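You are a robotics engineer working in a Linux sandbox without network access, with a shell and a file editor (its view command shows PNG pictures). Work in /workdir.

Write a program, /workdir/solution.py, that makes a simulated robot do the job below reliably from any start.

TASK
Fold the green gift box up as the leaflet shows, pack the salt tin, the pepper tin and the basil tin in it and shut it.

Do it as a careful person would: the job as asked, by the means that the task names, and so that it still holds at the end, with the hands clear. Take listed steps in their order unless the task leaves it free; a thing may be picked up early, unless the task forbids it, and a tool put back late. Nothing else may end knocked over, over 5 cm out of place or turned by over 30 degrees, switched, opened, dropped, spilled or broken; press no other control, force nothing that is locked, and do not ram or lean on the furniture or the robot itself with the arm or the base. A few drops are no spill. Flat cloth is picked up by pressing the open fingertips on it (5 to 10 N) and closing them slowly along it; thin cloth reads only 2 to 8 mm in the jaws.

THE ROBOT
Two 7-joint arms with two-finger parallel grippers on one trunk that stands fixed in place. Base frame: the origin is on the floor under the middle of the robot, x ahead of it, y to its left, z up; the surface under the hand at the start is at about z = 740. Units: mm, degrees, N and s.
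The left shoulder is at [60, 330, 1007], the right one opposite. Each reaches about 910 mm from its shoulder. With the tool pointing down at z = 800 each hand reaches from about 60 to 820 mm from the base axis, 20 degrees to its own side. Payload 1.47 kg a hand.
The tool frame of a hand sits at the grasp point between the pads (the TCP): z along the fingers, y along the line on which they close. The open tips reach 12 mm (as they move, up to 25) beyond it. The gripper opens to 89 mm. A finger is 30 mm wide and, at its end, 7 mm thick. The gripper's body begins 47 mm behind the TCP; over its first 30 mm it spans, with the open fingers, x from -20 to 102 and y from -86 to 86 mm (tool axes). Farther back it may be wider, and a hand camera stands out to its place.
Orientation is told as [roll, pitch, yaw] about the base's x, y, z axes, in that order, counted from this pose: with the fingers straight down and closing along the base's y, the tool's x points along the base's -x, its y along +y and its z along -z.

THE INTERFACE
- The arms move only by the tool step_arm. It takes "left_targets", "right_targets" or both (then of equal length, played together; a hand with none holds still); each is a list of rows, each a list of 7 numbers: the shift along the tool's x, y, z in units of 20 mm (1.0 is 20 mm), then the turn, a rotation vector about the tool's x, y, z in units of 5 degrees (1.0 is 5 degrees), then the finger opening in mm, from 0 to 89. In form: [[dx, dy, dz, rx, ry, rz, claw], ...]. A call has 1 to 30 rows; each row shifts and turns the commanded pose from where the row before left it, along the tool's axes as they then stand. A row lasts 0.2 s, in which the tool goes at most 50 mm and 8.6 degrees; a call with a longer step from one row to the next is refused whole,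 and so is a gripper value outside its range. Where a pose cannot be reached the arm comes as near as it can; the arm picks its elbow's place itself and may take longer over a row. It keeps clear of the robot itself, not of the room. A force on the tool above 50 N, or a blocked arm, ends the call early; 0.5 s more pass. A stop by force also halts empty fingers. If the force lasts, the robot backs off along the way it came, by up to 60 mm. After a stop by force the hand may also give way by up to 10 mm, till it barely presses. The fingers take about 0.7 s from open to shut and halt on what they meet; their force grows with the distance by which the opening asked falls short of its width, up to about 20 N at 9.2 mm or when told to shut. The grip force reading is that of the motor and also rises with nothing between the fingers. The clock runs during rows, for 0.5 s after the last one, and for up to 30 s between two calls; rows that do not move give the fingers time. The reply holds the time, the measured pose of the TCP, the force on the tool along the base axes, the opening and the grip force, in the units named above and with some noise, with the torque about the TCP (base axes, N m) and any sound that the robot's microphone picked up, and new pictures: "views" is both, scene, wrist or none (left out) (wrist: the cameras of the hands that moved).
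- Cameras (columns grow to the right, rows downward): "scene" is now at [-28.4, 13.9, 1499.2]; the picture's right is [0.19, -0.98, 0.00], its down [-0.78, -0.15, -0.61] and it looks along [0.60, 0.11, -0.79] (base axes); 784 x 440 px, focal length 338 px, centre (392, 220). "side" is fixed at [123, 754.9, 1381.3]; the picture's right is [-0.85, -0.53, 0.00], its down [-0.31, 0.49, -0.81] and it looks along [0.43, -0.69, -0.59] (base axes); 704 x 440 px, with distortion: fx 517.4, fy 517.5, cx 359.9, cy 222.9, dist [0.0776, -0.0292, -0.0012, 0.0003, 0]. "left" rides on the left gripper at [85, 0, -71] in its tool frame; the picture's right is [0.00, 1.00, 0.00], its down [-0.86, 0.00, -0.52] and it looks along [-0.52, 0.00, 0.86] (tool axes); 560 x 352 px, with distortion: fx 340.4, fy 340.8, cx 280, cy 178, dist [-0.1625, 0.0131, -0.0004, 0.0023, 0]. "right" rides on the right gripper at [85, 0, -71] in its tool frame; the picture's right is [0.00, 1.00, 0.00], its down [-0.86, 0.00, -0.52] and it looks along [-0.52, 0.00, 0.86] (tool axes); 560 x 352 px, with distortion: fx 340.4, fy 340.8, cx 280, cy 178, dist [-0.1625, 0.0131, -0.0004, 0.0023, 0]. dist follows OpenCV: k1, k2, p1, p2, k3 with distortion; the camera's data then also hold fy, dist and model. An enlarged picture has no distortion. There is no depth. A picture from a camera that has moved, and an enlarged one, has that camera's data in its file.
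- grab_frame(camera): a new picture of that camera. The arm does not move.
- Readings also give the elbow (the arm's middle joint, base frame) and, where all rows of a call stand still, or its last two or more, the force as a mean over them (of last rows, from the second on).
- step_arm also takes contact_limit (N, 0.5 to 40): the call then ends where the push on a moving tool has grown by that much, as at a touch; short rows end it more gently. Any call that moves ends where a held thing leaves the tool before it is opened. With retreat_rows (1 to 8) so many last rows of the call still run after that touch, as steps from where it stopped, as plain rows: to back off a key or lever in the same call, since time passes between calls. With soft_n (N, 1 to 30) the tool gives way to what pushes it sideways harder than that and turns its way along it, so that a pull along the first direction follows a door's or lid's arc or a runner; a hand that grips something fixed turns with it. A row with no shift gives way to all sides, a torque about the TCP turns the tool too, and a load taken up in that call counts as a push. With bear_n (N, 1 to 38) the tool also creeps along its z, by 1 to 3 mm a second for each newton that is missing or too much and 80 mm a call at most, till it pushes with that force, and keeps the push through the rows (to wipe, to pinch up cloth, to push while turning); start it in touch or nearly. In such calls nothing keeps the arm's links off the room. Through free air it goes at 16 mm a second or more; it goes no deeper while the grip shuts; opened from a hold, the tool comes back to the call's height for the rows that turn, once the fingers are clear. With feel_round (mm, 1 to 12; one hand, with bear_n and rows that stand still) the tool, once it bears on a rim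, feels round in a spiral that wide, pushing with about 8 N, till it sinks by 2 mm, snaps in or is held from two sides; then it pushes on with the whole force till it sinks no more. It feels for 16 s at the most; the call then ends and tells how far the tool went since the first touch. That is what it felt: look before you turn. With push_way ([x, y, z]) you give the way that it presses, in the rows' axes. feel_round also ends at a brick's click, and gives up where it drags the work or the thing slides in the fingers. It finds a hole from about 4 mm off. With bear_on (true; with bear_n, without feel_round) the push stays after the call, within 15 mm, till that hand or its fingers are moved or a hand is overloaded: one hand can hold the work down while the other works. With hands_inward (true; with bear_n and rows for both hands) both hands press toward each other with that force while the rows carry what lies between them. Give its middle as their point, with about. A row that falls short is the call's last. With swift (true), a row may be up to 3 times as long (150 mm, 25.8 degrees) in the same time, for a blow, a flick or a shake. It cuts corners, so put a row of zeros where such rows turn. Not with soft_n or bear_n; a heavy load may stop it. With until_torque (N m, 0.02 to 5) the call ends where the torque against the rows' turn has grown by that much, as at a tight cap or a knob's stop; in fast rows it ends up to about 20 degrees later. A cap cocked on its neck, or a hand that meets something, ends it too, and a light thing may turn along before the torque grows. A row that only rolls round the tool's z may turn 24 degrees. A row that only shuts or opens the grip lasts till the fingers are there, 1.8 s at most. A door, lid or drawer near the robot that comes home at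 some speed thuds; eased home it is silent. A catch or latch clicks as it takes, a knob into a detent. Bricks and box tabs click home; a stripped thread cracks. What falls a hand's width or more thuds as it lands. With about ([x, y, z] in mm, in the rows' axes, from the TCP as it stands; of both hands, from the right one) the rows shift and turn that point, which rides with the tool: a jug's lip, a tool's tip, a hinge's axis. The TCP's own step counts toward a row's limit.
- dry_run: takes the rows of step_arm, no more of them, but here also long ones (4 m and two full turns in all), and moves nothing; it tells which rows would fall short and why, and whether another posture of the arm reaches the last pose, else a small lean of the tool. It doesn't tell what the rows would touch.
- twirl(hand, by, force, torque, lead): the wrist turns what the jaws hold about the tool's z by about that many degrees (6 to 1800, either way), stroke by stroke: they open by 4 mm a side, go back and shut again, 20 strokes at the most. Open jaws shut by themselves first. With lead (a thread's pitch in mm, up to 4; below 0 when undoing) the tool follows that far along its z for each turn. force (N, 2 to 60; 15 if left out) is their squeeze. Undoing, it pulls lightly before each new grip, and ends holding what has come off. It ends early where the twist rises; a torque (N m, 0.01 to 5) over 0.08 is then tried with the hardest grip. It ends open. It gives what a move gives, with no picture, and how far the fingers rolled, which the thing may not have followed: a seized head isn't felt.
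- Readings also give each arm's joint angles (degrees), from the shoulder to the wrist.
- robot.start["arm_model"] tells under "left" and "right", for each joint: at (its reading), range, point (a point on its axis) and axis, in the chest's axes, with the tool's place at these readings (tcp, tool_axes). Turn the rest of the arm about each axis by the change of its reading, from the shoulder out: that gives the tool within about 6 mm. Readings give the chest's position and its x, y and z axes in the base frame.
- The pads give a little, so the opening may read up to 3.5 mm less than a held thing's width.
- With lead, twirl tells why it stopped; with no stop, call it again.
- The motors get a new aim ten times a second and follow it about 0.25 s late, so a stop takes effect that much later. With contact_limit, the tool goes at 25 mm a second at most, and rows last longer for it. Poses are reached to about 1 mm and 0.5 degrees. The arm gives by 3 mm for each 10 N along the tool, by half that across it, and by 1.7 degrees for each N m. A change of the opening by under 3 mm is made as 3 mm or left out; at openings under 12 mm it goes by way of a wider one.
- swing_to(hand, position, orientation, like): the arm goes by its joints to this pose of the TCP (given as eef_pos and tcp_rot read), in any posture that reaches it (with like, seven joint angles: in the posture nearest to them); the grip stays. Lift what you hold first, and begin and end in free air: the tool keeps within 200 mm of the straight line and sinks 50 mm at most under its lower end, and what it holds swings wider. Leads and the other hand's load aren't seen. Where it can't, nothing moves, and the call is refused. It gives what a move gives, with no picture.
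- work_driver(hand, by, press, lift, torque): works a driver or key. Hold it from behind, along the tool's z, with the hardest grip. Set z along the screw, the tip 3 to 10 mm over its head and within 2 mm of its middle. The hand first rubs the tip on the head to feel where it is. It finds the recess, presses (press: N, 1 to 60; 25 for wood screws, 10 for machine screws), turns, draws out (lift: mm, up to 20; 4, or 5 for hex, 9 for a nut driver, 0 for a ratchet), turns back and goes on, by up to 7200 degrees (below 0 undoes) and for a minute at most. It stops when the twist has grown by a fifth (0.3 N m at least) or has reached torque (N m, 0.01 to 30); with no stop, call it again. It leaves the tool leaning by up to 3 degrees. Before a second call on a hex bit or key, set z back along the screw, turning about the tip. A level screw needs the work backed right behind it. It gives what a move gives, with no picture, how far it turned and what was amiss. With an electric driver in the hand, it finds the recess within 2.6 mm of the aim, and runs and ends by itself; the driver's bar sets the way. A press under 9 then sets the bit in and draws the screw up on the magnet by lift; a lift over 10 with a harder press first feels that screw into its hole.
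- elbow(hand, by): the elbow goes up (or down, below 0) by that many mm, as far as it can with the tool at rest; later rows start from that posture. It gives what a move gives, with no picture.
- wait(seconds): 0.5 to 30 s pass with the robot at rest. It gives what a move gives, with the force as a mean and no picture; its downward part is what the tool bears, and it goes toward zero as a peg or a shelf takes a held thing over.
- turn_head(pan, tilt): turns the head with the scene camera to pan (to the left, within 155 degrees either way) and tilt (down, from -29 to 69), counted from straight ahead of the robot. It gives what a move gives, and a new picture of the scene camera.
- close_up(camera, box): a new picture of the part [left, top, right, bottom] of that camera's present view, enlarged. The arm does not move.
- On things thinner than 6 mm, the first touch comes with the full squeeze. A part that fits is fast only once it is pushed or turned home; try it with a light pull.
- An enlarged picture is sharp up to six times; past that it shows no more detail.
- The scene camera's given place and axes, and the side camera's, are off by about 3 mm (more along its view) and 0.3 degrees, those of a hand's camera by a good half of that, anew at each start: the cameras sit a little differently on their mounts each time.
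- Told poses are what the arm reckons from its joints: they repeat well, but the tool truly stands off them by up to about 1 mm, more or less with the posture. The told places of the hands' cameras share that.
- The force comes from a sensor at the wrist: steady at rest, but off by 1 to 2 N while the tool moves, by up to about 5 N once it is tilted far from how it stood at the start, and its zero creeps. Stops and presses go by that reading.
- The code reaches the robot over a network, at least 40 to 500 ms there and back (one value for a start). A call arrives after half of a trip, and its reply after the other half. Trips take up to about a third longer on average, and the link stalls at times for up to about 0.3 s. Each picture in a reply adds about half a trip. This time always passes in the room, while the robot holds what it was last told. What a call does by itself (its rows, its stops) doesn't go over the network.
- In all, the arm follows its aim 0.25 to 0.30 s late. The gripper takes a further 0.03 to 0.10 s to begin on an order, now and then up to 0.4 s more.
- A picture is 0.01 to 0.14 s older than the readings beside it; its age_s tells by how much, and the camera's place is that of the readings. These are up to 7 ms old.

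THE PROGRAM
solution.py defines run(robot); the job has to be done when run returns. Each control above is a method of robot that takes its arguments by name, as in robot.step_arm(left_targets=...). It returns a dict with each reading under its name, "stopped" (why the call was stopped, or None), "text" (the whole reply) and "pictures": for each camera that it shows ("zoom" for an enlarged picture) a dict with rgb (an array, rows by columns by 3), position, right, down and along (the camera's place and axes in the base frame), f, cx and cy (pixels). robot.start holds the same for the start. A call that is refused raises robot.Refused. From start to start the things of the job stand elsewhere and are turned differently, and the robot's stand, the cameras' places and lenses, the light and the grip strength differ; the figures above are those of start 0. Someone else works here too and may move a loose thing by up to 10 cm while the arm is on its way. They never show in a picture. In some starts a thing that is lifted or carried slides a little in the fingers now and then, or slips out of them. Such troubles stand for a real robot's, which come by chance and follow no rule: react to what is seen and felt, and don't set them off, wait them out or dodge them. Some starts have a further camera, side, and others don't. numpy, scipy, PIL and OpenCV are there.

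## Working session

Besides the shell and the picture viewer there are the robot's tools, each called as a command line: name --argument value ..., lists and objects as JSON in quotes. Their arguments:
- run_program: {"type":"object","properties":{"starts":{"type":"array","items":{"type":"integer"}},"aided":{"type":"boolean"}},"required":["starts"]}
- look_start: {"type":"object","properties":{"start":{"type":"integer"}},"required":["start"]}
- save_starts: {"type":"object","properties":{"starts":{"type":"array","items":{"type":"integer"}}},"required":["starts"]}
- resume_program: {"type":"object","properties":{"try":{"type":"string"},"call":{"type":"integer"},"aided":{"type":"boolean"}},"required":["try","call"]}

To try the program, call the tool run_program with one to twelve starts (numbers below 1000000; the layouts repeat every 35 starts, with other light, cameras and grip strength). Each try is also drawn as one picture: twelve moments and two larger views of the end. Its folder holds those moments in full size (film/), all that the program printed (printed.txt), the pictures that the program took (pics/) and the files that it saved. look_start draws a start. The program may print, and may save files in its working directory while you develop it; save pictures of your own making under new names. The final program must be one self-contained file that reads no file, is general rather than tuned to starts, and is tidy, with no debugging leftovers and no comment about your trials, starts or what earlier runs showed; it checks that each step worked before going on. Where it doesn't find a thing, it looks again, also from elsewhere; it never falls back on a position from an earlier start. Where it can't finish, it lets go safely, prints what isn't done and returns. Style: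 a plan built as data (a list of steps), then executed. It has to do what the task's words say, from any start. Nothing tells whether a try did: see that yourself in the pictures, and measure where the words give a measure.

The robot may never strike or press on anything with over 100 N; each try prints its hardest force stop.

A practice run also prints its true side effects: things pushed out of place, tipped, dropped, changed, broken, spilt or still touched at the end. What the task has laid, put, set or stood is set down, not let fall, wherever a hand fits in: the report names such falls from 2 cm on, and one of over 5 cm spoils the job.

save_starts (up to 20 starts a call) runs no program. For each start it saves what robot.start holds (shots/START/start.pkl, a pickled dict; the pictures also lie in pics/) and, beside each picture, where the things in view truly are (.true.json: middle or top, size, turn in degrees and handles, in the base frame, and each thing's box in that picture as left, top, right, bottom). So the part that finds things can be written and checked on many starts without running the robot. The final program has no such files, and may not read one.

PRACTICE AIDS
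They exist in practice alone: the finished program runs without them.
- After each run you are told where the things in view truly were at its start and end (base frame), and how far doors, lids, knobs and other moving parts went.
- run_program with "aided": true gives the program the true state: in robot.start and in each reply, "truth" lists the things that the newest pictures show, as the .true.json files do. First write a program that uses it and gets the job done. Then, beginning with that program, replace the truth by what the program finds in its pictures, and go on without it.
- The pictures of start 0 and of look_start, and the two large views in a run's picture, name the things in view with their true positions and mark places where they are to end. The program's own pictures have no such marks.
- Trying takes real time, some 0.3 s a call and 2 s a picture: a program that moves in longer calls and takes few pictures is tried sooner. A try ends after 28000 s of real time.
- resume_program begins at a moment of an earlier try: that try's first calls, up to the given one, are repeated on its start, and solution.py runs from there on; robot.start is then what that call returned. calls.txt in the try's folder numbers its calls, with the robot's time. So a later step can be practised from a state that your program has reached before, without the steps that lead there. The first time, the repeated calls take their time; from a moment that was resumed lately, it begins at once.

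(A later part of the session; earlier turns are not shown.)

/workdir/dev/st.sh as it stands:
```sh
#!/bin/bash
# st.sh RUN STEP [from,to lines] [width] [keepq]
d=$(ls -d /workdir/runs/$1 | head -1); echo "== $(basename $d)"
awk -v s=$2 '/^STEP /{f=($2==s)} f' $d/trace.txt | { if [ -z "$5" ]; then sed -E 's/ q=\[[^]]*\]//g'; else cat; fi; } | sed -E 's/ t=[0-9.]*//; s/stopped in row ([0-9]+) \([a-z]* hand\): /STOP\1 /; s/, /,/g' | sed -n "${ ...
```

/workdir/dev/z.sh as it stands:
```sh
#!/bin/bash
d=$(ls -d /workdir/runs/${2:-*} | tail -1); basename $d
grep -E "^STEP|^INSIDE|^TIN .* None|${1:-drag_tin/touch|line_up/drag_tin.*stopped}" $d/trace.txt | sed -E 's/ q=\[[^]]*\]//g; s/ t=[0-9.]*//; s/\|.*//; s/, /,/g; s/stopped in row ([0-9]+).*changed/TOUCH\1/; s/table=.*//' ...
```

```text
truly, parts that move: green gift box right inner wall turns from 90 (shut) to 0 (open) degrees: 0 at the start, 0 to 114.5 on the way, 86.1 at the end; green gift box right wall top turns from 90 (shut) to 0 (open) degrees: 0 at the start, 0 to 94.7 on the way, 93.2 at the end; green gift box left front ear turns from 90 (shut) to 0 (open) degrees: -0 at the start, -27.9 to 145 on the way, 89.5 at the end; green gift box right outer wall turns from 90 (shut) to 0 (open) degrees: -0 at the start, -0 to 90.4 on the way, 89.6 at the end; green gift box front wall turns from 90 (shut) to 0 (open) degrees: 0 at the start, 0 to 147 on the way, 89.3 at the end; green gift box right back ear turns from 90 (shut) to 0 (open) degrees: 0 at the start, -1.9 to 155 on the way, 89.5 at the end; green gift box right front ear turns from 90 (shut) to 0 (open) degrees: -0 at the start, -27.9 to 145.8 on the way, 89.5 at the end; green gift box left outer wall turns from 90 (shut) to 0 (open) degrees: -0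 at the start, -0 to 90.4 on the way, 89.6 at the end
ok 652

start 89: the program ran to its end; ended at 1272 s after 599 calls; force stops 0; side effects: none; picture: runs/090_start89/film.png
truly, at the start (base frame, mm): green gift box middle [571.0, -133.0, 741.0], turned 7.0 degrees; salt tin middle [523.0, 265.0, 749.0], turned -35.0 degrees; green gift box inside top [571.0, -129.0, 743.0], turned 7.0 degrees; pepper tin middle [410.0, -332.0, 749.0], turned 109.0 degrees; basil tin middle [684.0, -318.0, 749.0], turned 131.0 degrees; green gift box left lid wing middle [450.0, 23.0, 741.0], turned to 0.0 degrees (shut 90.0, open 0.0); green gift box lid middle [549.0, 35.0, 741.0], turned to -0.0 degrees (shut 90.0, open 0.0); green gift box tuck flap middle [539.0, 115.0, 741.0], turned to -0.0 degrees (shut 90.0, open 0.0); green gift box left back ear middle [452.0, -63.0, 741.0], turned to 0.0 degrees (shut 90.0, open 0.0); green gift box back wall middle [560.0, -48.0, 741.0], turned to -0.0 degrees (shut 90.0, open 0.0); green gift box right lid wing middle [648.0, 48.0, 741.0], turned to 0.0 degrees (shut 90.0, open 0.0); green gift box left outer wall middle [452.0, -148.0, 741.0], turned to -0.0 degrees (shut 90.0, open 0.0); green gift box left wall top middle [417.0, -153.0, 741.0], turned to 0.0 degrees (shut 90.0, open 0.0); green gift box left front ear middle [474.0, -230.0, 741.0], turned to -0.0 degrees (shut 90.0, open 0.0); green gift box left inner wall middle [384.0, -157.0, 741.0], turned to 0.0 degrees (shut 90.0, open 0.0); green gift box right back ear middle [668.0, -35.0, 741.0], turned to 0.0 degrees (shut 90.0, open 0.0)
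truly, at the end (base frame, mm): green gift box middle [477.0, -20.0, 741.0], turned -91.0 degrees; salt tin middle [483.0, 21.0, 752.0], turned 178.0 degrees; green gift box inside top [481.0, -20.0, 743.0], turned -91.0 degrees; pepper tin middle [482.0, -62.0, 752.0], turned 179.0 degrees; basil tin middle [480.0, -21.0, 752.0], turned 178.0 degrees; green gift box right wall top middle [475.0, -105.0, 805.0], turned to 89.6 degrees (shut 90.0, open 0.0); green gift box right outer wall middle [475.0, -109.0, 773.0], turned to 89.6 degrees (shut 90.0, open 0.0); green gift box right front ear middle [444.0, -104.0, 772.0], turned to 89.5 degrees (shut 90.0, open 0.0); green gift box right lid wing middle [476.0, -97.0, 779.0], turned to 89.2 degrees (shut 90.0, open 0.0); green gift box right inner wall middle [475.0, -101.0, 774.0], turned to 89.7 degrees (shut 90.0, open 0.0); green gift box right back ear middle [505.0, -106.0, 771.0], turned to 89.5 degrees (shut 90.0, open 0.0); green gift box left wall top middle [479.0, 65.0, 805.0], turned to 90.3 degrees (shut 90.0, open 0.0); green gift box left outer wall middle [479.0, 68.0, 773.0], turned to 89.6 degrees (shut 90.0, open 0.0); green gift box left front ear middle [448.0, 66.0, 772.0], turned to 89.5 degrees (shut 90.0, open 0.0); green gift box left lid wing middle [480.0, 57.0, 779.0], turned to 89.0 degrees (shut 90.0, open 0.0); green gift box left inner wall middle [479.0, 61.0, 774.0], turned to 89.0 degrees (shut 90.0, open 0.0)
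truly, parts that move: green gift box left lid wing turns from 90 (shut) to 0 (open) degrees: 0 at the start, 0 to 148.7 on the way, 89 at the end; green gift box lid turns from 90 (shut) to 0 (open) degrees: -0 at the start, -21.9 to 91.4 on the way, 91.4 at the end; green gift box tuck flap turns from 90 (shut) to 0 (open) degrees: -0 at the start, -0.5 to 119.9 on the way, 88.2 at the end; green gift box left back ear turns from 90 (shut) to 0 (open) degrees: 0 at the start, -0.3 to 149.1 on the way, 89.5 at the end; green gift box back wall turns from 90 (shut) to 0 (open) degrees: -0 at the start, -0 to 134.4 on the way, 91.2 at the end; green gift box right lid wing turns from 90 (shut) to 0 (open) degrees: 0 at the start, -1.8 to 150.3 on the way, 89.2 at the end; green gift box left outer wall turns from 90 (shut) to 0 (open) degrees: -0 at the start, -0 to 90.4 on the way, 89.6 at the end; green gift box left wall top turns from 90 (shut) to 0 (open) degrees: 0 at the start, 0 to 93.6 on the way, 90.3 at the end
Trouble in 'pack the salt tin': the left hand has no proper hold
Trouble in 'pack the salt tin': the left hand has no proper hold
ok 599
```

```bash
cd /workdir; dev/st.sh 090_start86 16 1,40 150 | grep -vE "close_up|rest" | sed 's/|.*@/@/' | cut -c1-200; dev/z.sh "^LOOK \[4[1-9]|lower_onto/touch|drag_tin L" 090_start86 | tail -32 | cut -c1-150
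```

```text
== 090_start86
STEP 16 pack the salt tin (call 366) table=[387.4,290.0,-498.0]
TIN salt [536.6,238.7,2.0] err=[-1.4,0.7,2.0]
TIN pepper [641.8,-374.4,2.0] err=[0.8,0.6,0.0]
TIN basil [464.7,-356.3,28.0] err=[-0.3,-0.3,-1.0]
  [371] dry_run
  [372] pick_tin/approach L p=[511,237,940] F=[0,1,0] g=60.0  @482,-
  [373] pick_tin/approach L p=[510,238,868] F=[1,1,0] g=60.0  @482,-52
  [374] hand_view/wait L p=[510,238,868] F=[1,1,0] g=60.0 R p=[440,-340,1019] F=[0,0,0] g=40.1  | ba=91 LID=-18 tu=66 lfe=90 lbe=90 lo=89.6 lt=92.3 li
  [375] grab_frame
TIN salt [540.5,239.2,0.0] err=[2.5,1.2,0.0]
  [376] take/approach L p=[529,239,798] F=[1,1,0] g=60.0  @482,-52,-3
  [377] take/slide_on L p=[536,239,770] F=[1,1,0] g=60.0  @482,-52,-3
  [378] slide_on/grip L p=[535,239,770] F=[1,1,0] g=40.1  @482,-52,-3
  [379] slide_on/wait L p=[535,239,770] F=[1,1,0] g=40.1 R p=[440,-340,1019] F=[0,0,0] g=40.1  | fr=90 ba=91 LID=-18 lfe=90 lbe=90 lo=89.6 lt=92.3 li=
  [380] pack_tin/pick_tin L p=[535,239,805] F=[1,1,0] g=40.1  @482,-52
  [381] pack_tin/approach L p=[468,158,848] F=[1,1,0] g=40.1  @482,-52,-
  [382] pack_tin L p=[476,-28,818] F=[1,1,0] g=40.1  @482,-52,-3
  [383] pack_tin/set_down L p=[479,-28,793] F=[1,1,0] g=40.1  @482,-
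  [384] set_down/touch_down L p=[479,-28,773] F=[1,1,1] g=40.1 STOP9 the force on the tool changed  | fr=90 ba=91 LID=-18 lfe=90 lbe=90 lo=89.6 lt=92.
  [385] set_down/grip L p=[479,-28,773] F=[1,1,0] g=43.9  @482,-52,
  [386] pack_tin/set_down L p=[479,-28,797] F=[1,1,0] g=43.9  @482,-
  [387] pack_tin L p=[469,158,848] F=[1,1,0] g=43.9  @482,-52,-3
LOOK [391] [481.3,-52.6,-2.6] err=[-0.7,-0.6,0.4] LID=-16/-18 tu=63/66 lw=90/90 rw=88/88 0.5s [-24.0,-1.3,0] [314.2,175.7,5] [304.5,-1.1,32]
  [392] look_inside/look_inside R p=[469,-88,984] F=[0,0,1] g=88.3  @4
  [393] hand_view/wait L p=[440,340,1020] F=[1,1,0] g=43.9 R p=[470,-89,984] F=[0,0,0] g=88.3  | fr=90 LID=-18 tu=66 lt=92.3 lw=90 rfe=90 rbe=90 ro=89
  [394] grab_frame
TIN salt [481.9,-28.1,178.0] err=[-0.1,-0.1,1.0]
INSIDE salt=[-24,0,1]/[-24.0,-1.3,12.0]y0t0
INSIDE salt=[-24,0,1]/[-24.0,-1.3,12.0]y0t0
STEP 17 slide the salt tin to -55 mm from the middle (call 397) 
  [402] lower_onto/touch_down L p=[471,-37,796] F=[0,-1,0] g=0.0 TOUCH7  
  [404] slide_tin/drag_tin L p=[478,-1,776] F=[1,-1,3] g=0.0  
  [405] slide_tin/drag_tin L p=[478,0,794] F=[1,1,0] g=0.0  
  [406] slide_tin/drag_tin L p=[447,-10,878] F=[1,1,0] g=0.0  
LOOK [410] [483.7,-66.5,-16.1] err=[-1.3,-0.5,-0.1] LID=-15/-17 tu=65/66 lw=90/90 rw=87/88 0.9s [59.9,16.1,0] [254.0,235.1,18] [284.3,60.7,45]
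INSIDE salt=[50,4,0]/[59.9,16.1,12.0]y0t0
  [421] lower_onto/touch_down L p=[461,-109,789] F=[1,1,0] g=0.0 TOUCH8  
  [423] slide_tin/drag_tin L p=[491,-10,789] F=[0,-1,5] g=0.0  
  [424] slide_tin/drag_tin L p=[491,-8,807] F=[1,1,1] g=0.0  
  [425] slide_tin/drag_tin L p=[459,-10,890] F=[1,0,0] g=0.0  
LOOK [429] [483.8,-66.8,-15.8] err=[-1.2,-0.8,0.2] LID=-16/-17 tu=65/66 lw=90/90 rw=87/88 0.6s [-44.5,17.4,0] [254.0,235.1,18] [284.3,60.7,45]
INSIDE salt=[-36,5,-1]/[-44.5,17.4,12.0]y0t0
  [440] lower_onto/touch_down L p=[483,-34,789] F=[1,1,1] g=0.0 TOUCH7  
  [442] slide_tin/drag_tin L p=[485,-17,789] F=[0,0,5] g=0.0  
  [443] slide_tin/drag_tin L p=[485,-15,806] F=[1,1,0] g=0.0  
  [444] slide_tin/drag_tin L p=[453,-18,890] F=[1,1,0] g=0.0  
LOOK [448] [483.8,-66.2,-15.8] err=[-1.2,-0.2,0.2] LID=-15/-17 tu=65/66 lw=90/90 rw=87/88 0.6s [-59.5,15.2,0] [254.0,235.1,18] [284.3,60.7,45]
INSIDE salt=[-46,5,1]/[-59.5,15.2,12.0]y0t0
  [459] lower_onto/touch_down L p=[485,-26,789] F=[1,1,0] g=0.0 TOUCH8  
  [461] slide_tin/drag_tin L p=[486,-18,789] F=[1,0,5] g=0.0  
  [462] slide_tin/drag_tin L p=[486,-16,806] F=[1,1,0] g=0.0  
  [463] slide_tin/drag_tin L p=[453,-19,890] F=[1,1,0] g=0.0  
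LOOK [467] [484.7,-57.8,-16.7] err=[-1.3,0.2,-0.7] LID=-15/-17 tu=64/66 lw=90/89 rw=87/88 0.6s [-59.8,16.2,-1] [262.0,236.4,18] [292.2,62.0,45]
INSIDE salt=[-47,5,0]/[-59.8,16.2,12.0]y-1t0
  [478] lower_onto/touch_down L p=[487,-17,789] F=[1,1,0] g=0.0 TOUCH8  
  [480] slide_tin/drag_tin L p=[487,-11,788] F=[1,-1,5] g=0.0  
  [481] slide_tin/drag_tin L p=[488,-8,806] F=[1,1,0] g=0.0  
  [482] slide_tin/drag_tin L p=[455,-10,890] F=[1,1,0] g=0.0  
LOOK [486] [484.4,-50.4,-17.0] err=[-1.6,-0.4,0.0] LID=-15/-17 tu=65/66 lw=90/89 rw=87/88 0.7s [-59.1,15.4,0] [265.5,243.2,19] [298.8,69.4,46]
INSIDE salt=[-47,3,-1]/[-59.1,15.4,12.0]y0t0
```

```bash
cd /workdir; dev/st.sh 090_start74 2 1,22 230 q | cut -c1-230; for s in 71 89; do grep -E "held thing|^STEP 1[68]" runs/090_start$s/trace.txt | grep -E "pack|pick|set_down" | sed -E 's/ q=\[[^]]*\]//' | cut -c1-150; done
```

```text
== 090_start74
STEP 2 turn the blank square (call 51) table=[344.0,494.0,-296.0]
  [52] shift_blank L p=[435,203,794] F=[0,0,0] g=0.0 q=[-55,18,71,142,-29,36,-75] R p=[616,-113,795] F=[0,0,0] g=0.0 q=[-18,50,51,94,-44,59,-68]  |  @516,43,57
  [53] shift_blank/touch_down L p=[435,204,764] F=[0,0,0] g=0.0 q=[-45,22,60,142,-37,33,-69] STOP8 the force on the tool changed  |  @516,43,57
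  [54] shift_blank/touch_down R p=[616,-114,764] F=[-1,0,0] g=0.0 q=[-17,52,49,94,-46,56,-67] STOP8 the force on the tool changed |  @516,43,57
  [55] shift_blank L p=[453,158,764] F=[0,0,0] g=0.0 q=[-34,27,56,135,-40,36,-63] R p=[625,-125,764] F=[-1,0,2] g=0.0 q=[-17,53,48,92,-46,56,-69] STOP8 the force on the tool passed i |  @534,16,59^1/0
  [56] let_go L p=[453,158,849] F=[0,0,-1] g=0.0 q=[-55,14,79,134,-20,45,-77]  |  @534,16,59^1/0
  [57] let_go R p=[625,-126,850] F=[0,0,0] g=0.0 q=[-20,45,53,91,-39,64,-72]  |  @534,16,59^1/0
  [58] rest/lift L p=[453,157,1021] F=[0,0,0] g=0.0 q=[-85,23,118,117,-21,75,-74]  |  @534,16,59^1/0
  [59] rest L p=[439,340,1020] F=[0,0,0] g=0.0 q=[-104,46,123,125,-38,86,-98]  |  @534,16,59^1/0
  [60] rest L p=[440,340,1020] F=[0,0,0] g=0.0 q=[-102,48,122,124,-39,87,-96]  |  @534,16,59^1/0
  [61] rest/lift R p=[624,-126,1020] F=[0,-1,0] g=0.0 q=[-18,37,59,73,-31,86,-78]  |  @534,16,59^1/0
  [62] rest R p=[439,-340,1020] F=[0,0,0] g=0.0 q=[-112,38,126,126,-30,80,-104]  |  @534,16,59^1/0
  [63] rest R p=[440,-340,1020] F=[0,0,0] g=0.0 q=[-107,42,124,125,-34,83,-100]  |  @534,16,59^1/0
  [64] close_up
LOOK [64] [539.4,18.6,58.8] err=[5.4,2.6,-0.2]  0.4s
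  [65] shift_blank L p=[450,173,794] F=[0,0,0] g=0.0 q=[-51,29,72,136,-43,42,-62] R p=[638,-138,794] F=[0,0,0] g=0.0 q=[-20,52,52,90,-45,61,-71]  |  @534,16,59^1/0
  [66] shift_blank/touch_down L p=[450,173,764] F=[0,0,0] g=0.0 q=[-44,32,64,136,-48,39,-58] STOP8 the force on the tool changed  |  @534,16,59^1/0
  [67] shift_blank/touch_down R p=[638,-139,764] F=[-1,0,0] g=0.0 q=[-19,55,49,90,-47,58,-71] STOP8 the force on the tool changed |  @534,16,59^1/0
  [68] shift_blank L p=[564,194,764] F=[-2,1,3] g=0.0 q=[-40,51,62,112,-57,55,-122] R p=[418,-105,764] F=[0,-4,4] g=0.0 q=[-21,23,51,137,-35,33,1]  |  @490,49,3^1/0
  [69] shift_blank L p=[564,194,844] F=[0,0,0] g=0.0 q=[-46,45,72,111,-49,63,-126] R p=[418,-104,843] F=[-1,0,0] g=0.0 q=[-42,8,74,136,-12,42,-15]  |  @489,50,2^1/0
  [70] rest/lift L p=[564,195,1021] F=[0,0,0] g=0.0 q=[-51,35,87,96,-36,83,-134]  |  @489,50,2^1/0
  [71] rest L p=[440,340,1020] F=[0,0,0] g=0.0 q=[-108,42,124,125,-34,83,-101]  |  @489,50,2^1/0
STEP 16 pack the salt tin (call 347) table=[390.0, 492.4, -299.6]
STEP 18 pack the pepper tin (call 397) table=[390.0, 492.4, -299.6]
  [411] t=890.9 pack_tin/approach R p=[538, -177, 826] F=[0, 0, 0] g=28.1 stopped in row 5 (right hand): the held thing left the tool; | fr=90 ba=90 L
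  [437] t=925.8 pack_tin/approach R p=[475, -162, 845] F=[0, 0, 0] g=27.5 stopped in row 7 (right hand): the held thing left the tool; | fr=90 ba=90 L
STEP 16 pack the salt tin (call 348) table=[336.1, 342.2, -449.8]
  [362] t=851.3 pack_tin/pick_tin L p=[526, 261, 805] F=[0, 0, 0] g=28.1 stopped in row 3 (left hand): the held thing left the tool;  | fr=90 ba=91 LI
  [389] t=893.0 pack_tin/approach L p=[477, 204, 839] F=[0, 0, 0] g=28.1 stopped in row 16 (left hand): the held thing left the tool; | fr=90 ba=91 LI
STEP 18 pack the pepper tin (call 453) table=[336.1, 342.2, -449.8]
```

```bash
cd /workdir; ls; ls runs | tail -20; wc -l src/*; cat dev/build.py
```

```text
dev
pics
runs
shots
solution.py
src
start0
082_start52
083_start52
084_start52
085_start52
086_start52
087_start52
088_start52
089_start52
090_start70
090_start71
090_start73
090_start74
090_start77
090_start82
090_start83
090_start84
090_start85
090_start86
090_start87
090_start89
  175 src/a_geom.py
  247 src/b_sight.py
  252 src/c_arms.py
  140 src/d_job.py
  201 src/e_table.py
  302 src/f_fold.py
  212 src/g_lid.py
  119 src/h_plan.py
 1648 total
"""build.py            final program
build.py dev [LAST]                dev hook, from the start
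build.py dev LAST RUN FIRST        dev hook, resumed at step FIRST of RUN (prints the call to resume from)"""
import sys, glob, pickle
s = "".join(open(f).read() for f in sorted(glob.glob("/workdir/src/*.py")))
a = sys.argv[1:]
if a:
    if len(a) > 1: s += f"\nLAST = {a[1]}\n"
    if len(a) > 2:
        d = glob.glob(f"/workdir/runs/{a[2]}*")[0]
        call, st = pickle.load(open(d + "/states.pkl", "rb"))[int(a[3])]
        s += f"FIRST, OFFSET, STATE = {a[3]}, {call}, {st!r}\n"; print("resume", d.split("/")[-1], call)
    s += open("/workdir/dev/hook.py").read()
open("/workdir/solution.py", "w").write(s); compile(s, "solution.py", "exec")
```

```bash
cd /workdir; cat src/a_geom.py src/b_sight.py
```

```text
"""Folds the green gift box as its leaflet shows, packs the three tins in it and shuts it.

Units are mm, degrees and N. The box frame has its origin under the middle of the box's
floor: u runs to the right, v toward the lid and z up. Creased card springs back to about
0.6 of the angle it was bent to, so every flap is bent well past its place.
"""
import contextlib
import itertools
import re
from collections import namedtuple

import cv2
import numpy as np
from scipy.spatial.transform import Rotation

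TABLE_Z = 740.0
CARD = 2.6
LEFT, RIGHT = "left", "right"
HANDS = (LEFT, RIGHT)
SIGN = {LEFT: -1, RIGHT: 1}
OTHER = {LEFT: RIGHT, RIGHT: LEFT}
X, Y, Z = np.eye(3)
TOOL_DOWN = np.diag([-1.0, 1.0, -1.0])


class Trouble(Exception):
    """A move or a look did not go as planned."""


# ---------------------------------------------------------------- geometry

def vec(*values):
    return np.array(values, float)


def sin(angle):
    return np.sin(np.radians(angle))


def cos(angle):
    return np.cos(np.radians(angle))


def tan(angle):
    return np.tan(np.radians(angle))


def norm(vector):
    return float(np.linalg.norm(vector))


def apart(place, other):
    return norm(place.origin - other.origin)


def wrap(angle, period=360):
    return (angle + period / 2) % period - period / 2


def span(start, end, step):
    """Values from start to end, both included, at most step apart."""
    return np.linspace(start, end, int(np.ceil(abs(end - start) / step)) + 1)


def turn_about(axis, angle):
    return cv2.Rodrigues(np.asarray(axis, float) * np.radians(angle) / norm(axis))[0]


def from_rpy(roll, pitch, yaw):
    return Rotation.from_euler("xyz", [roll, pitch, yaw], degrees=True).as_matrix() @ TOOL_DOWN


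def to_rpy(axes):
    return Rotation.from_matrix(axes @ TOOL_DOWN).as_euler("xyz", degrees=True).tolist()


def tool_axes(along, camera_side):
    """Tool axes with the fingers along a direction and the hand's camera toward another."""
    z = along / norm(along)
    x = camera_side - z * (camera_side @ z)
    x = x / norm(x)
    return np.c_[x, np.cross(z, x), z]


def tip_reach(gap):
    """How far the fingertips stand beyond the TCP at an opening."""
    return float(np.interp(gap, [0, 10, 20, 40, 60, 75, 89], [24.6, 25.2, 25.3, 24.2, 21.3, 17.6, 12.3]))


class Place(namedtuple("Place", "x y yaw")):
    """Where a thing lies on the table. The box at yaw 0 has its front wall toward the robot."""

    @property
    def origin(self):
        return vec(self.x, self.y, TABLE_Z)

    @property
    def axes(self):
        return turn_about(Z, self.yaw - 90)

    def points(self, local):
        return self.origin + np.asarray(local, float) @ self.axes.T

    def local(self, points):
        return (np.asarray(points, float) - self.origin) @ self.axes


# ---------------------------------------------------------------- the blank and the tins

Panel = namedtuple("Panel", "parent hinge axis outline")


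def blank_panels():
    """The panels of the flat blank, parents first; each turns inward about its hinge."""
    def whole(half):
        return half + [(-u, v) for u, v in half[::-1]]

    panels = {
        "floor": (None, (0, 0), (1, 0), whole([(88.3, -54), (88.3, 54)])),
        "front": ("floor", (0, -54), (-1, 0), whole([(4, -107.5), (10, -116.5), (85, -116.5), (85, -54)])),
        "back": ("floor", (0, 54), (1, 0), whole([(85, 54), (85, 117)])),
        "lid": ("back", (0, 117), (1, 0), whole([(77, 117), (77, 222)])),
        "tuck": ("lid", (0, 222), (1, 0), whole([(72, 222), (72, 258), (66, 272), (52, 278)])),
    }
    ear = [(85, 56.5), (134.5, 56.5), (134.5, 98.5), (109, 112.5), (85, 114)]
    wing = [(77, 120), (88, 122), (100, 129), (112, 140), (130, 164), (130, 196), (77, 215)]
    for side, sign in SIGN.items():
        for name, parent, hinge, outline in (
                ("front ear", "front", 85, [(u, -v) for u, v in ear]),
                ("back ear", "back", 85, ear),
                ("outer", "floor", 88.3, [(88.3, -55), (151.3, -55), (151.3, 55), (88.3, 55)]),
                ("top", f"{side} outer", 151.3, [(151.3, -55), (158.2, -55), (158.2, 55), (151.3, 55)]),
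                ("inner", f"{side} top", 158.2, [(158.2, -51), (219.5, -48), (219.5, 48), (158.2, 51)]),
                ("wing", "lid", 77, wing)):
            panels[f"{side} {name}"] = (parent, (sign * hinge, 0), (0, -sign),
                                        [(sign * u, v) for u, v in outline])
    result = {}
    for name, (parent, hinge, axis, outline) in panels.items():
        corners = np.c_[np.array(outline, float), np.full(len(outline), CARD / 2)]
        if np.cross(corners, np.roll(corners, -1, 0))[:, 2].sum() < 0:
            corners = corners[::-1]
        result[name] = Panel(parent, vec(*hinge, CARD / 2), vec(*axis, 0), corners)
    return result


def cut_edges(name):
    """Which edges of a panel are cut, and so show the brown core, rather than creased."""
    outline = PANELS[name].outline
    middles = (outline + np.roll(outline, -1, 0)) / 2
    cut = np.ones(len(outline), bool)
    for other, panel in PANELS.items():
        if other == name or panel.parent == name:
            cut &= np.linalg.norm(np.cross(middles - panel.hinge, panel.axis), axis=1) > 0.5
    return cut


def panel_frames(place, angles):
    """The turn and shift that take each panel from the flat blank to the base frame."""
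    frames = {}
    for name, panel in PANELS.items():
        turn, shift = frames.get(panel.parent, (place.axes, place.origin))
        if angles.get(name):
            fold = turn_about(panel.axis, angles[name])
            turn, shift = turn @ fold, shift + turn @ (panel.hinge - fold @ panel.hinge)
        frames[name] = turn, shift
    return frames


PANELS = blank_panels()
CUT = {name: cut_edges(name) for name in PANELS}
BLANK_RIM = np.vstack([np.linspace(a, b, int(norm(b - a) / 12) + 2) for panel in PANELS.values()
                       for a, b in zip(panel.outline, np.roll(panel.outline, -1, 0))])
TINS = ("salt", "pepper", "basil")
TIN_SIZE = vec(40, 70, 18)
TIN_CORNERS = np.array([(u, v, z) for u in (-.5, .5) for v in (-.5, .5) for z in (0, 1)]) * TIN_SIZE


# ---------------------------------------------------------------- sight

def ramp(values, low, high):
    return np.clip((values - low) / (high - low), 0, 1)


class View:
    """A picture with its camera, its colours balanced so that the table is white."""

    def __init__(self, picture, shift=(0, 0, 0), turn=np.eye(3)):
        self.position = np.array(picture["position"], float) + shift
        self.axes = turn @ np.c_[picture["right"], picture["down"], picture["along"]]
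        self.focal = vec(picture["f"], picture.get("fy", picture["f"]))
        self.centre = vec(picture["cx"], picture["cy"])
        self.bend = picture.get("dist", (0, 0))[:2]
        rgb = cv2.GaussianBlur(picture["rgb"].astype(np.float32), (0, 0), 0.8) + 4
        pixels = rgb[::4, ::4].reshape(-1, 3)
        low, high = np.percentile(pixels[:, 2], (70, 90))
        pixels = pixels[(pixels[:, 2] >= low) & (pixels[:, 2] <= high)]
        self.rgb = rgb / np.median(pixels, 0)
        self.size = rgb.shape[1::-1]

    def project(self, points):
        local = (points - self.position) @ self.axes
        flat = local[..., :2] / np.maximum(local[..., 2:], 1)
        r2 = np.minimum((flat ** 2).sum(-1, keepdims=True), 2)
        return flat * (1 + self.bend[0] * r2 + self.bend[1] * r2 ** 2) * self.focal + self.centre

    def from_above(self, image, xs, ys, z=TABLE_Z):
        """The image laid on a level plane: rows follow xs and columns ys."""
        grid = np.stack(np.meshgrid(xs, ys, [z], indexing="ij"), -1)[:, :, 0]
        return cv2.remap(image, (self.project(grid) - 0.5).astype(np.float32), None, cv2.INTER_LINEAR)

    def polygon(self, points):
        return np.round((self.project(points) - 0.5) * 16).astype(np.int32)

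    def green(self):
        r, g, b = cv2.split(self.rgb)
        return ramp(1 - r / g, 0.07, 0.22) * ramp(b / g, 0.2, 0.35) * (1 - ramp(b / g, 0.97, 1.05))

    def brown(self):
        r, g, b = cv2.split(self.rgb)
        return ramp(1 - b / r, 0.12, 0.28) * ramp(r / g, 0.9, 1.05)

    def dark(self):
        return 1 - ramp(self.rgb.max(2), 0.2, 0.35)

    def tin_colour(self, tin):
        r, g, b = cv2.split(self.rgb)
        if tin == "salt":
            return ramp(b / np.maximum(r / 1.1, g), 1.12, 1.35) * ramp(b / r, 1.15, 1.4) * ramp(b, 0.15, 0.25)
        if tin == "pepper":
            return ramp(r / np.maximum(g, b), 1.2, 1.6) * ramp(b / g, 0.68, 0.85) * ramp(r, 0.1, 0.18)
        return ramp(g / b, 1.35, 1.8) * ramp(r / g, 0.95, 1.05) * ramp(g, 0.12, 0.2)


def climb(score, values, moves, rounds, passes=4):
    """Coordinate search. A move is a direction in the values; a round is (step, reach in steps)."""
    values = np.array(values, float)
    best = score(values)
    for step, reach in rounds:
        for _ in range(passes):
            before = best
            for move in moves:
                start = values
                for k in (*range(-reach, 0), *range(1, reach + 1)):
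                    tried = start + move * step * k
                    result = score(tried)
                    if result > best:
                        best, values = result, tried
            if best == before:
                break
    return values, best


class BoxMatch:
    """Scores a drawing of the box against the green faces and brown cut edges in a picture."""

    def __init__(self, view, ignored=()):
        self.view = view
        green, brown, dark = view.green(), view.brown(), view.dark()
        self.green = green
        face = np.maximum(2 * green - 1, np.maximum(brown, dark) - 1).astype(np.float32)
        for outline in ignored:
            cv2.fillPoly(face, [view.polygon(outline)], 0, shift=4)
        self.face = cv2.GaussianBlur(face, (0, 0), 1.5)
        self.edge = (self.face + 6 * cv2.GaussianBlur(brown, (0, 0), 1.5) - 0.5).astype(np.float32)

    def draw(self, place, angles):
        view, canvas, layers = self.view, np.zeros(self.green.shape, np.uint8), []
        for name, (turn, shift) in panel_frames(place, angles).items():
            corners = PANELS[name].outline @ turn.T + shift
            depth = np.inf if name == "floor" else norm(corners.mean(0) - view.position)
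            layers.append((depth, name, corners, turn[:, 2]))
        for _, name, corners, normal in sorted(layers, key=lambda layer: -layer[0]):
            sight = view.position - corners
            half = normal * np.copysign(CARD / 2, sight[0] @ normal)
            near, far = view.polygon(np.array([corners + half, corners - half]))
            facing = (np.cross(np.roll(corners, -1, 0) - corners, normal) * sight).sum(1) > 0
            cv2.fillPoly(canvas, [near], 1, shift=4)
            for i in np.flatnonzero(facing):
                j = (i + 1) % len(near)
                cv2.fillConvexPoly(canvas, np.array([near[i], near[j], far[j], far[i]]),
                                   2 if CUT[name][i] else 1, shift=4)
        return canvas

    def score(self, place, angles):
        canvas = self.draw(place, angles)
        return float(np.vdot(self.face, canvas == 1) + np.vdot(self.edge, canvas == 2))

    def agreement(self, place, angles):
        """How much greener the picture is just inside the drawing's outline than just outside it."""
        body = (self.draw(place, angles) > 0).astype(np.uint8)
        size = np.sqrt(body.sum())
        depth = (cv2.distanceTransform(body, cv2.DIST_L2, 3) - cv2.distanceTransform(1 - body, cv2.DIST_L2, 3))
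        inside, outside = ((sign * depth > 0.015 * size) & (sign * depth < 0.06 * size) for sign in (1, -1))
        if size < 40 or not outside.any():
            return 0.0
        return float(self.green[inside].mean() - self.green[outside].mean())


def fit_box(match, place, angles, free):
    """Refines the box's place, and the angles named in free within their (low, high) limits."""
    names = list(free)
    low, high = np.array([free[name] for name in names]).reshape(-1, 2).T

    def score(values):
        if (values[3:] < low).any() or (values[3:] > high).any():
            return -np.inf
        return match.score(Place(*values[:3]), {**angles, **dict(zip(names, values[3:]))})

    unit = np.eye(3 + len(names))
    slides, folds = [unit[0], unit[1], unit[2] * 0.5], list(unit[3:] * 1.5)
    chained = [folds[i] - folds[names.index(PANELS[name].parent)] for i, name in enumerate(names)
               if PANELS[name].parent in names and PANELS[name].axis[0]]
    sways = [unit[0] + folds[names.index("lid")] / 2] if "lid" in names else []
    values = [*place, *np.clip([angles[name] for name in names], low, high)]
    values, _ = climb(score, values, slides, ((4, 3), (1.5, 2)))
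    values, _ = climb(score, values, folds + chained, ((2, 60),), passes=2)
    values, _ = climb(score, values, sways, ((2, 6),), passes=1)
    values, _ = climb(score, values, slides + folds + chained + sways, ((1.5, 3), (0.6, 2), (0.25, 1)))
    return Place(*values[:3]), {**angles, **dict(zip(names, values[3:]))}


def search_box(view, table, angles):
    """Finds the box's outline anywhere on the table, at any yaw."""
    xs, ys = np.arange(-150, 1250, 5.0), np.arange(-900, 900, 5.0)
    seen = view.from_above(2 * view.green() - 1, xs, ys).astype(np.float32)
    seen[xs > table.front + 600] = 0
    best, middle = (-np.inf, None), vec(table.front + 200, 0, TABLE_Z)
    for yaw in range(-180, 180, 4):
        pattern = np.zeros((141, 141), np.float32)
        for name, (turn, shift) in panel_frames(Place(*middle[:2], yaw), angles).items():
            rays = PANELS[name].outline @ turn.T + shift - view.position
            shadow = view.position + rays * (TABLE_Z - view.position[2]) / rays[:, 2:] - middle
            cv2.fillPoly(pattern, [np.round(shadow[:, 1::-1] / 5 + 70).astype(np.int32)], 1)
        _, score, _, (column, row) = cv2.minMaxLoc(cv2.matchTemplate(seen, pattern, cv2.TM_CCORR))
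        if score > best[0]:
            best = score, Place(xs[row + 70], ys[column + 70], yaw)
    return best[1]


class Table(namedtuple("Table", "front left right")):
    """The table's edges, and the places on it where the box is worked on."""

    @property
    def work(self):
        return Place(490, (self.left + self.right) / 4, 0)

    @property
    def flat(self):
        """Where the flat lid stays well short of the leaflet."""
        return self.work._replace(x=min(self.work.x, self.front + 150))

    @property
    def edge(self):
        """Where the front wall juts out, so that a finger gets under it."""
        return self.work._replace(x=self.front + 81)


def find_table(view):
    """The front and side edges of the white table, which stands square to the robot."""
    xs, ys = np.arange(200, 700, 1.0), np.arange(-620, 620, 2.0)
    blue = np.log(view.from_above(view.rgb[..., 2].copy(), xs, ys) + 0.02)
    blue = np.ma.masked_where(view.from_above(view.green(), xs, ys) > 0.3, blue)
    along = np.ma.median(blue[:, abs(ys) < 270], 1).filled(0)
    rise = int(np.argmax((along[16:] - along[:-16])[:280])) + 8
    top = np.median(along[rise + 25:rise + 45])
    front = xs[rise + 25 - np.argmax(along[rise + 25::-1] < top - 0.1)]
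    across = np.ma.median(blue[(xs > front + 15) & (xs < front + 200)], 0).filled(0)
    fall, middles = across[:-8] - across[8:], ys[4:-4]
    left = middles[np.argmax(np.where(middles > 200, fall, -9))]
    right = middles[np.argmin(np.where(middles < -200, fall, 9))]
    return Table(front, left, right)


def find_drawings(view, table):
    """The outlines of the leaflet's green drawings, where the head sees them on the table's plane."""
    xs, ys = table.front + np.arange(450, 900, 2.0), np.arange(-450, 450, 2.0)
    green = cv2.dilate(np.uint8(view.from_above(view.green(), xs, ys) > 0.3), np.ones((3, 3)))
    contours, _ = cv2.findContours(green, cv2.RETR_EXTERNAL, cv2.CHAIN_APPROX_SIMPLE)
    return [np.array([(xs[row], ys[column], TABLE_Z) for column, row in contour[:, 0]]) for contour in contours]


def spot_tin(view, tin, region, floor=0.0):
    """The middle of the strongest patch of a tin's colour within a region (x0, x1, y0, y1), or None."""
    xs, ys = np.arange(region[0], region[1], 2.0), np.arange(region[2], region[3], 2.0)
    seen = view.from_above(view.tin_colour(tin), xs, ys, TABLE_Z + floor + TIN_SIZE[2] / 2)
    weight = cv2.GaussianBlur(seen, (0, 0), 12, borderType=cv2.BORDER_CONSTANT)
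    _, patches = cv2.connectedComponents(np.uint8(weight > weight.max() / 2))
    row, column = np.argwhere(patches == patches.flat[weight.argmax()]).mean(0)
    return Place(xs[0] + 2 * row, ys[0] + 2 * column, 0) if weight.max() > 0.02 else None


def fit_tin(view, tin, near, floor=0.0):
    """The place of a tin that lies flat near a spot, found by its coloured rim and sides, or None."""
    colour = view.tin_colour(tin).astype(np.float32)
    evidence = colour - np.float32(0.25) * (view.rgb.min(2) > 0.45)
    corners, label = TIN_CORNERS + Z * floor, TIN_CORNERS[[1, 3, 7, 5]] * (0.8, 0.88, 1) + Z * floor

    def drawing(values):
        place, canvas = Place(*values), np.zeros(colour.shape, np.uint8)
        cv2.fillConvexPoly(canvas, cv2.convexHull(view.polygon(place.points(corners))), 1, shift=4)
        cv2.fillConvexPoly(canvas, view.polygon(place.points(label)), 2, shift=4)
        return canvas

    def score(values):
        canvas = drawing(values)
        return float(np.vdot(evidence, canvas == 1) + 0.3 * np.vdot(colour, canvas == 2))

    def on_top(image, reach):
        offsets = np.arange(-reach, reach + 1.0)
        return view.from_above(image, near.x + offsets, near.y + offsets, TABLE_Z + floor + TIN_SIZE[2])

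    def slid(yaw):
        pattern = on_top(np.float32(drawing((near.x, near.y, yaw)) == 1), 65)
        _, best, _, (column, row) = cv2.minMaxLoc(cv2.matchTemplate(on_top(evidence, 100), pattern, cv2.TM_CCORR))
        return best, (near.x + row - 35, near.y + column - 35, yaw)

    values, _ = climb(score, max(map(slid, range(0, 180, 5)))[1], np.diag([1, 1, 2.0]), ((1.5, 2), (0.5, 2)))
    whole = drawing(values)
    shown = whole * (view.green() < 0.5)
    if (shown > 0).sum() > 0.4 * (whole > 0).sum() and colour[shown == 1].mean() > 0.3:
        return Place(*values)
    return None
```

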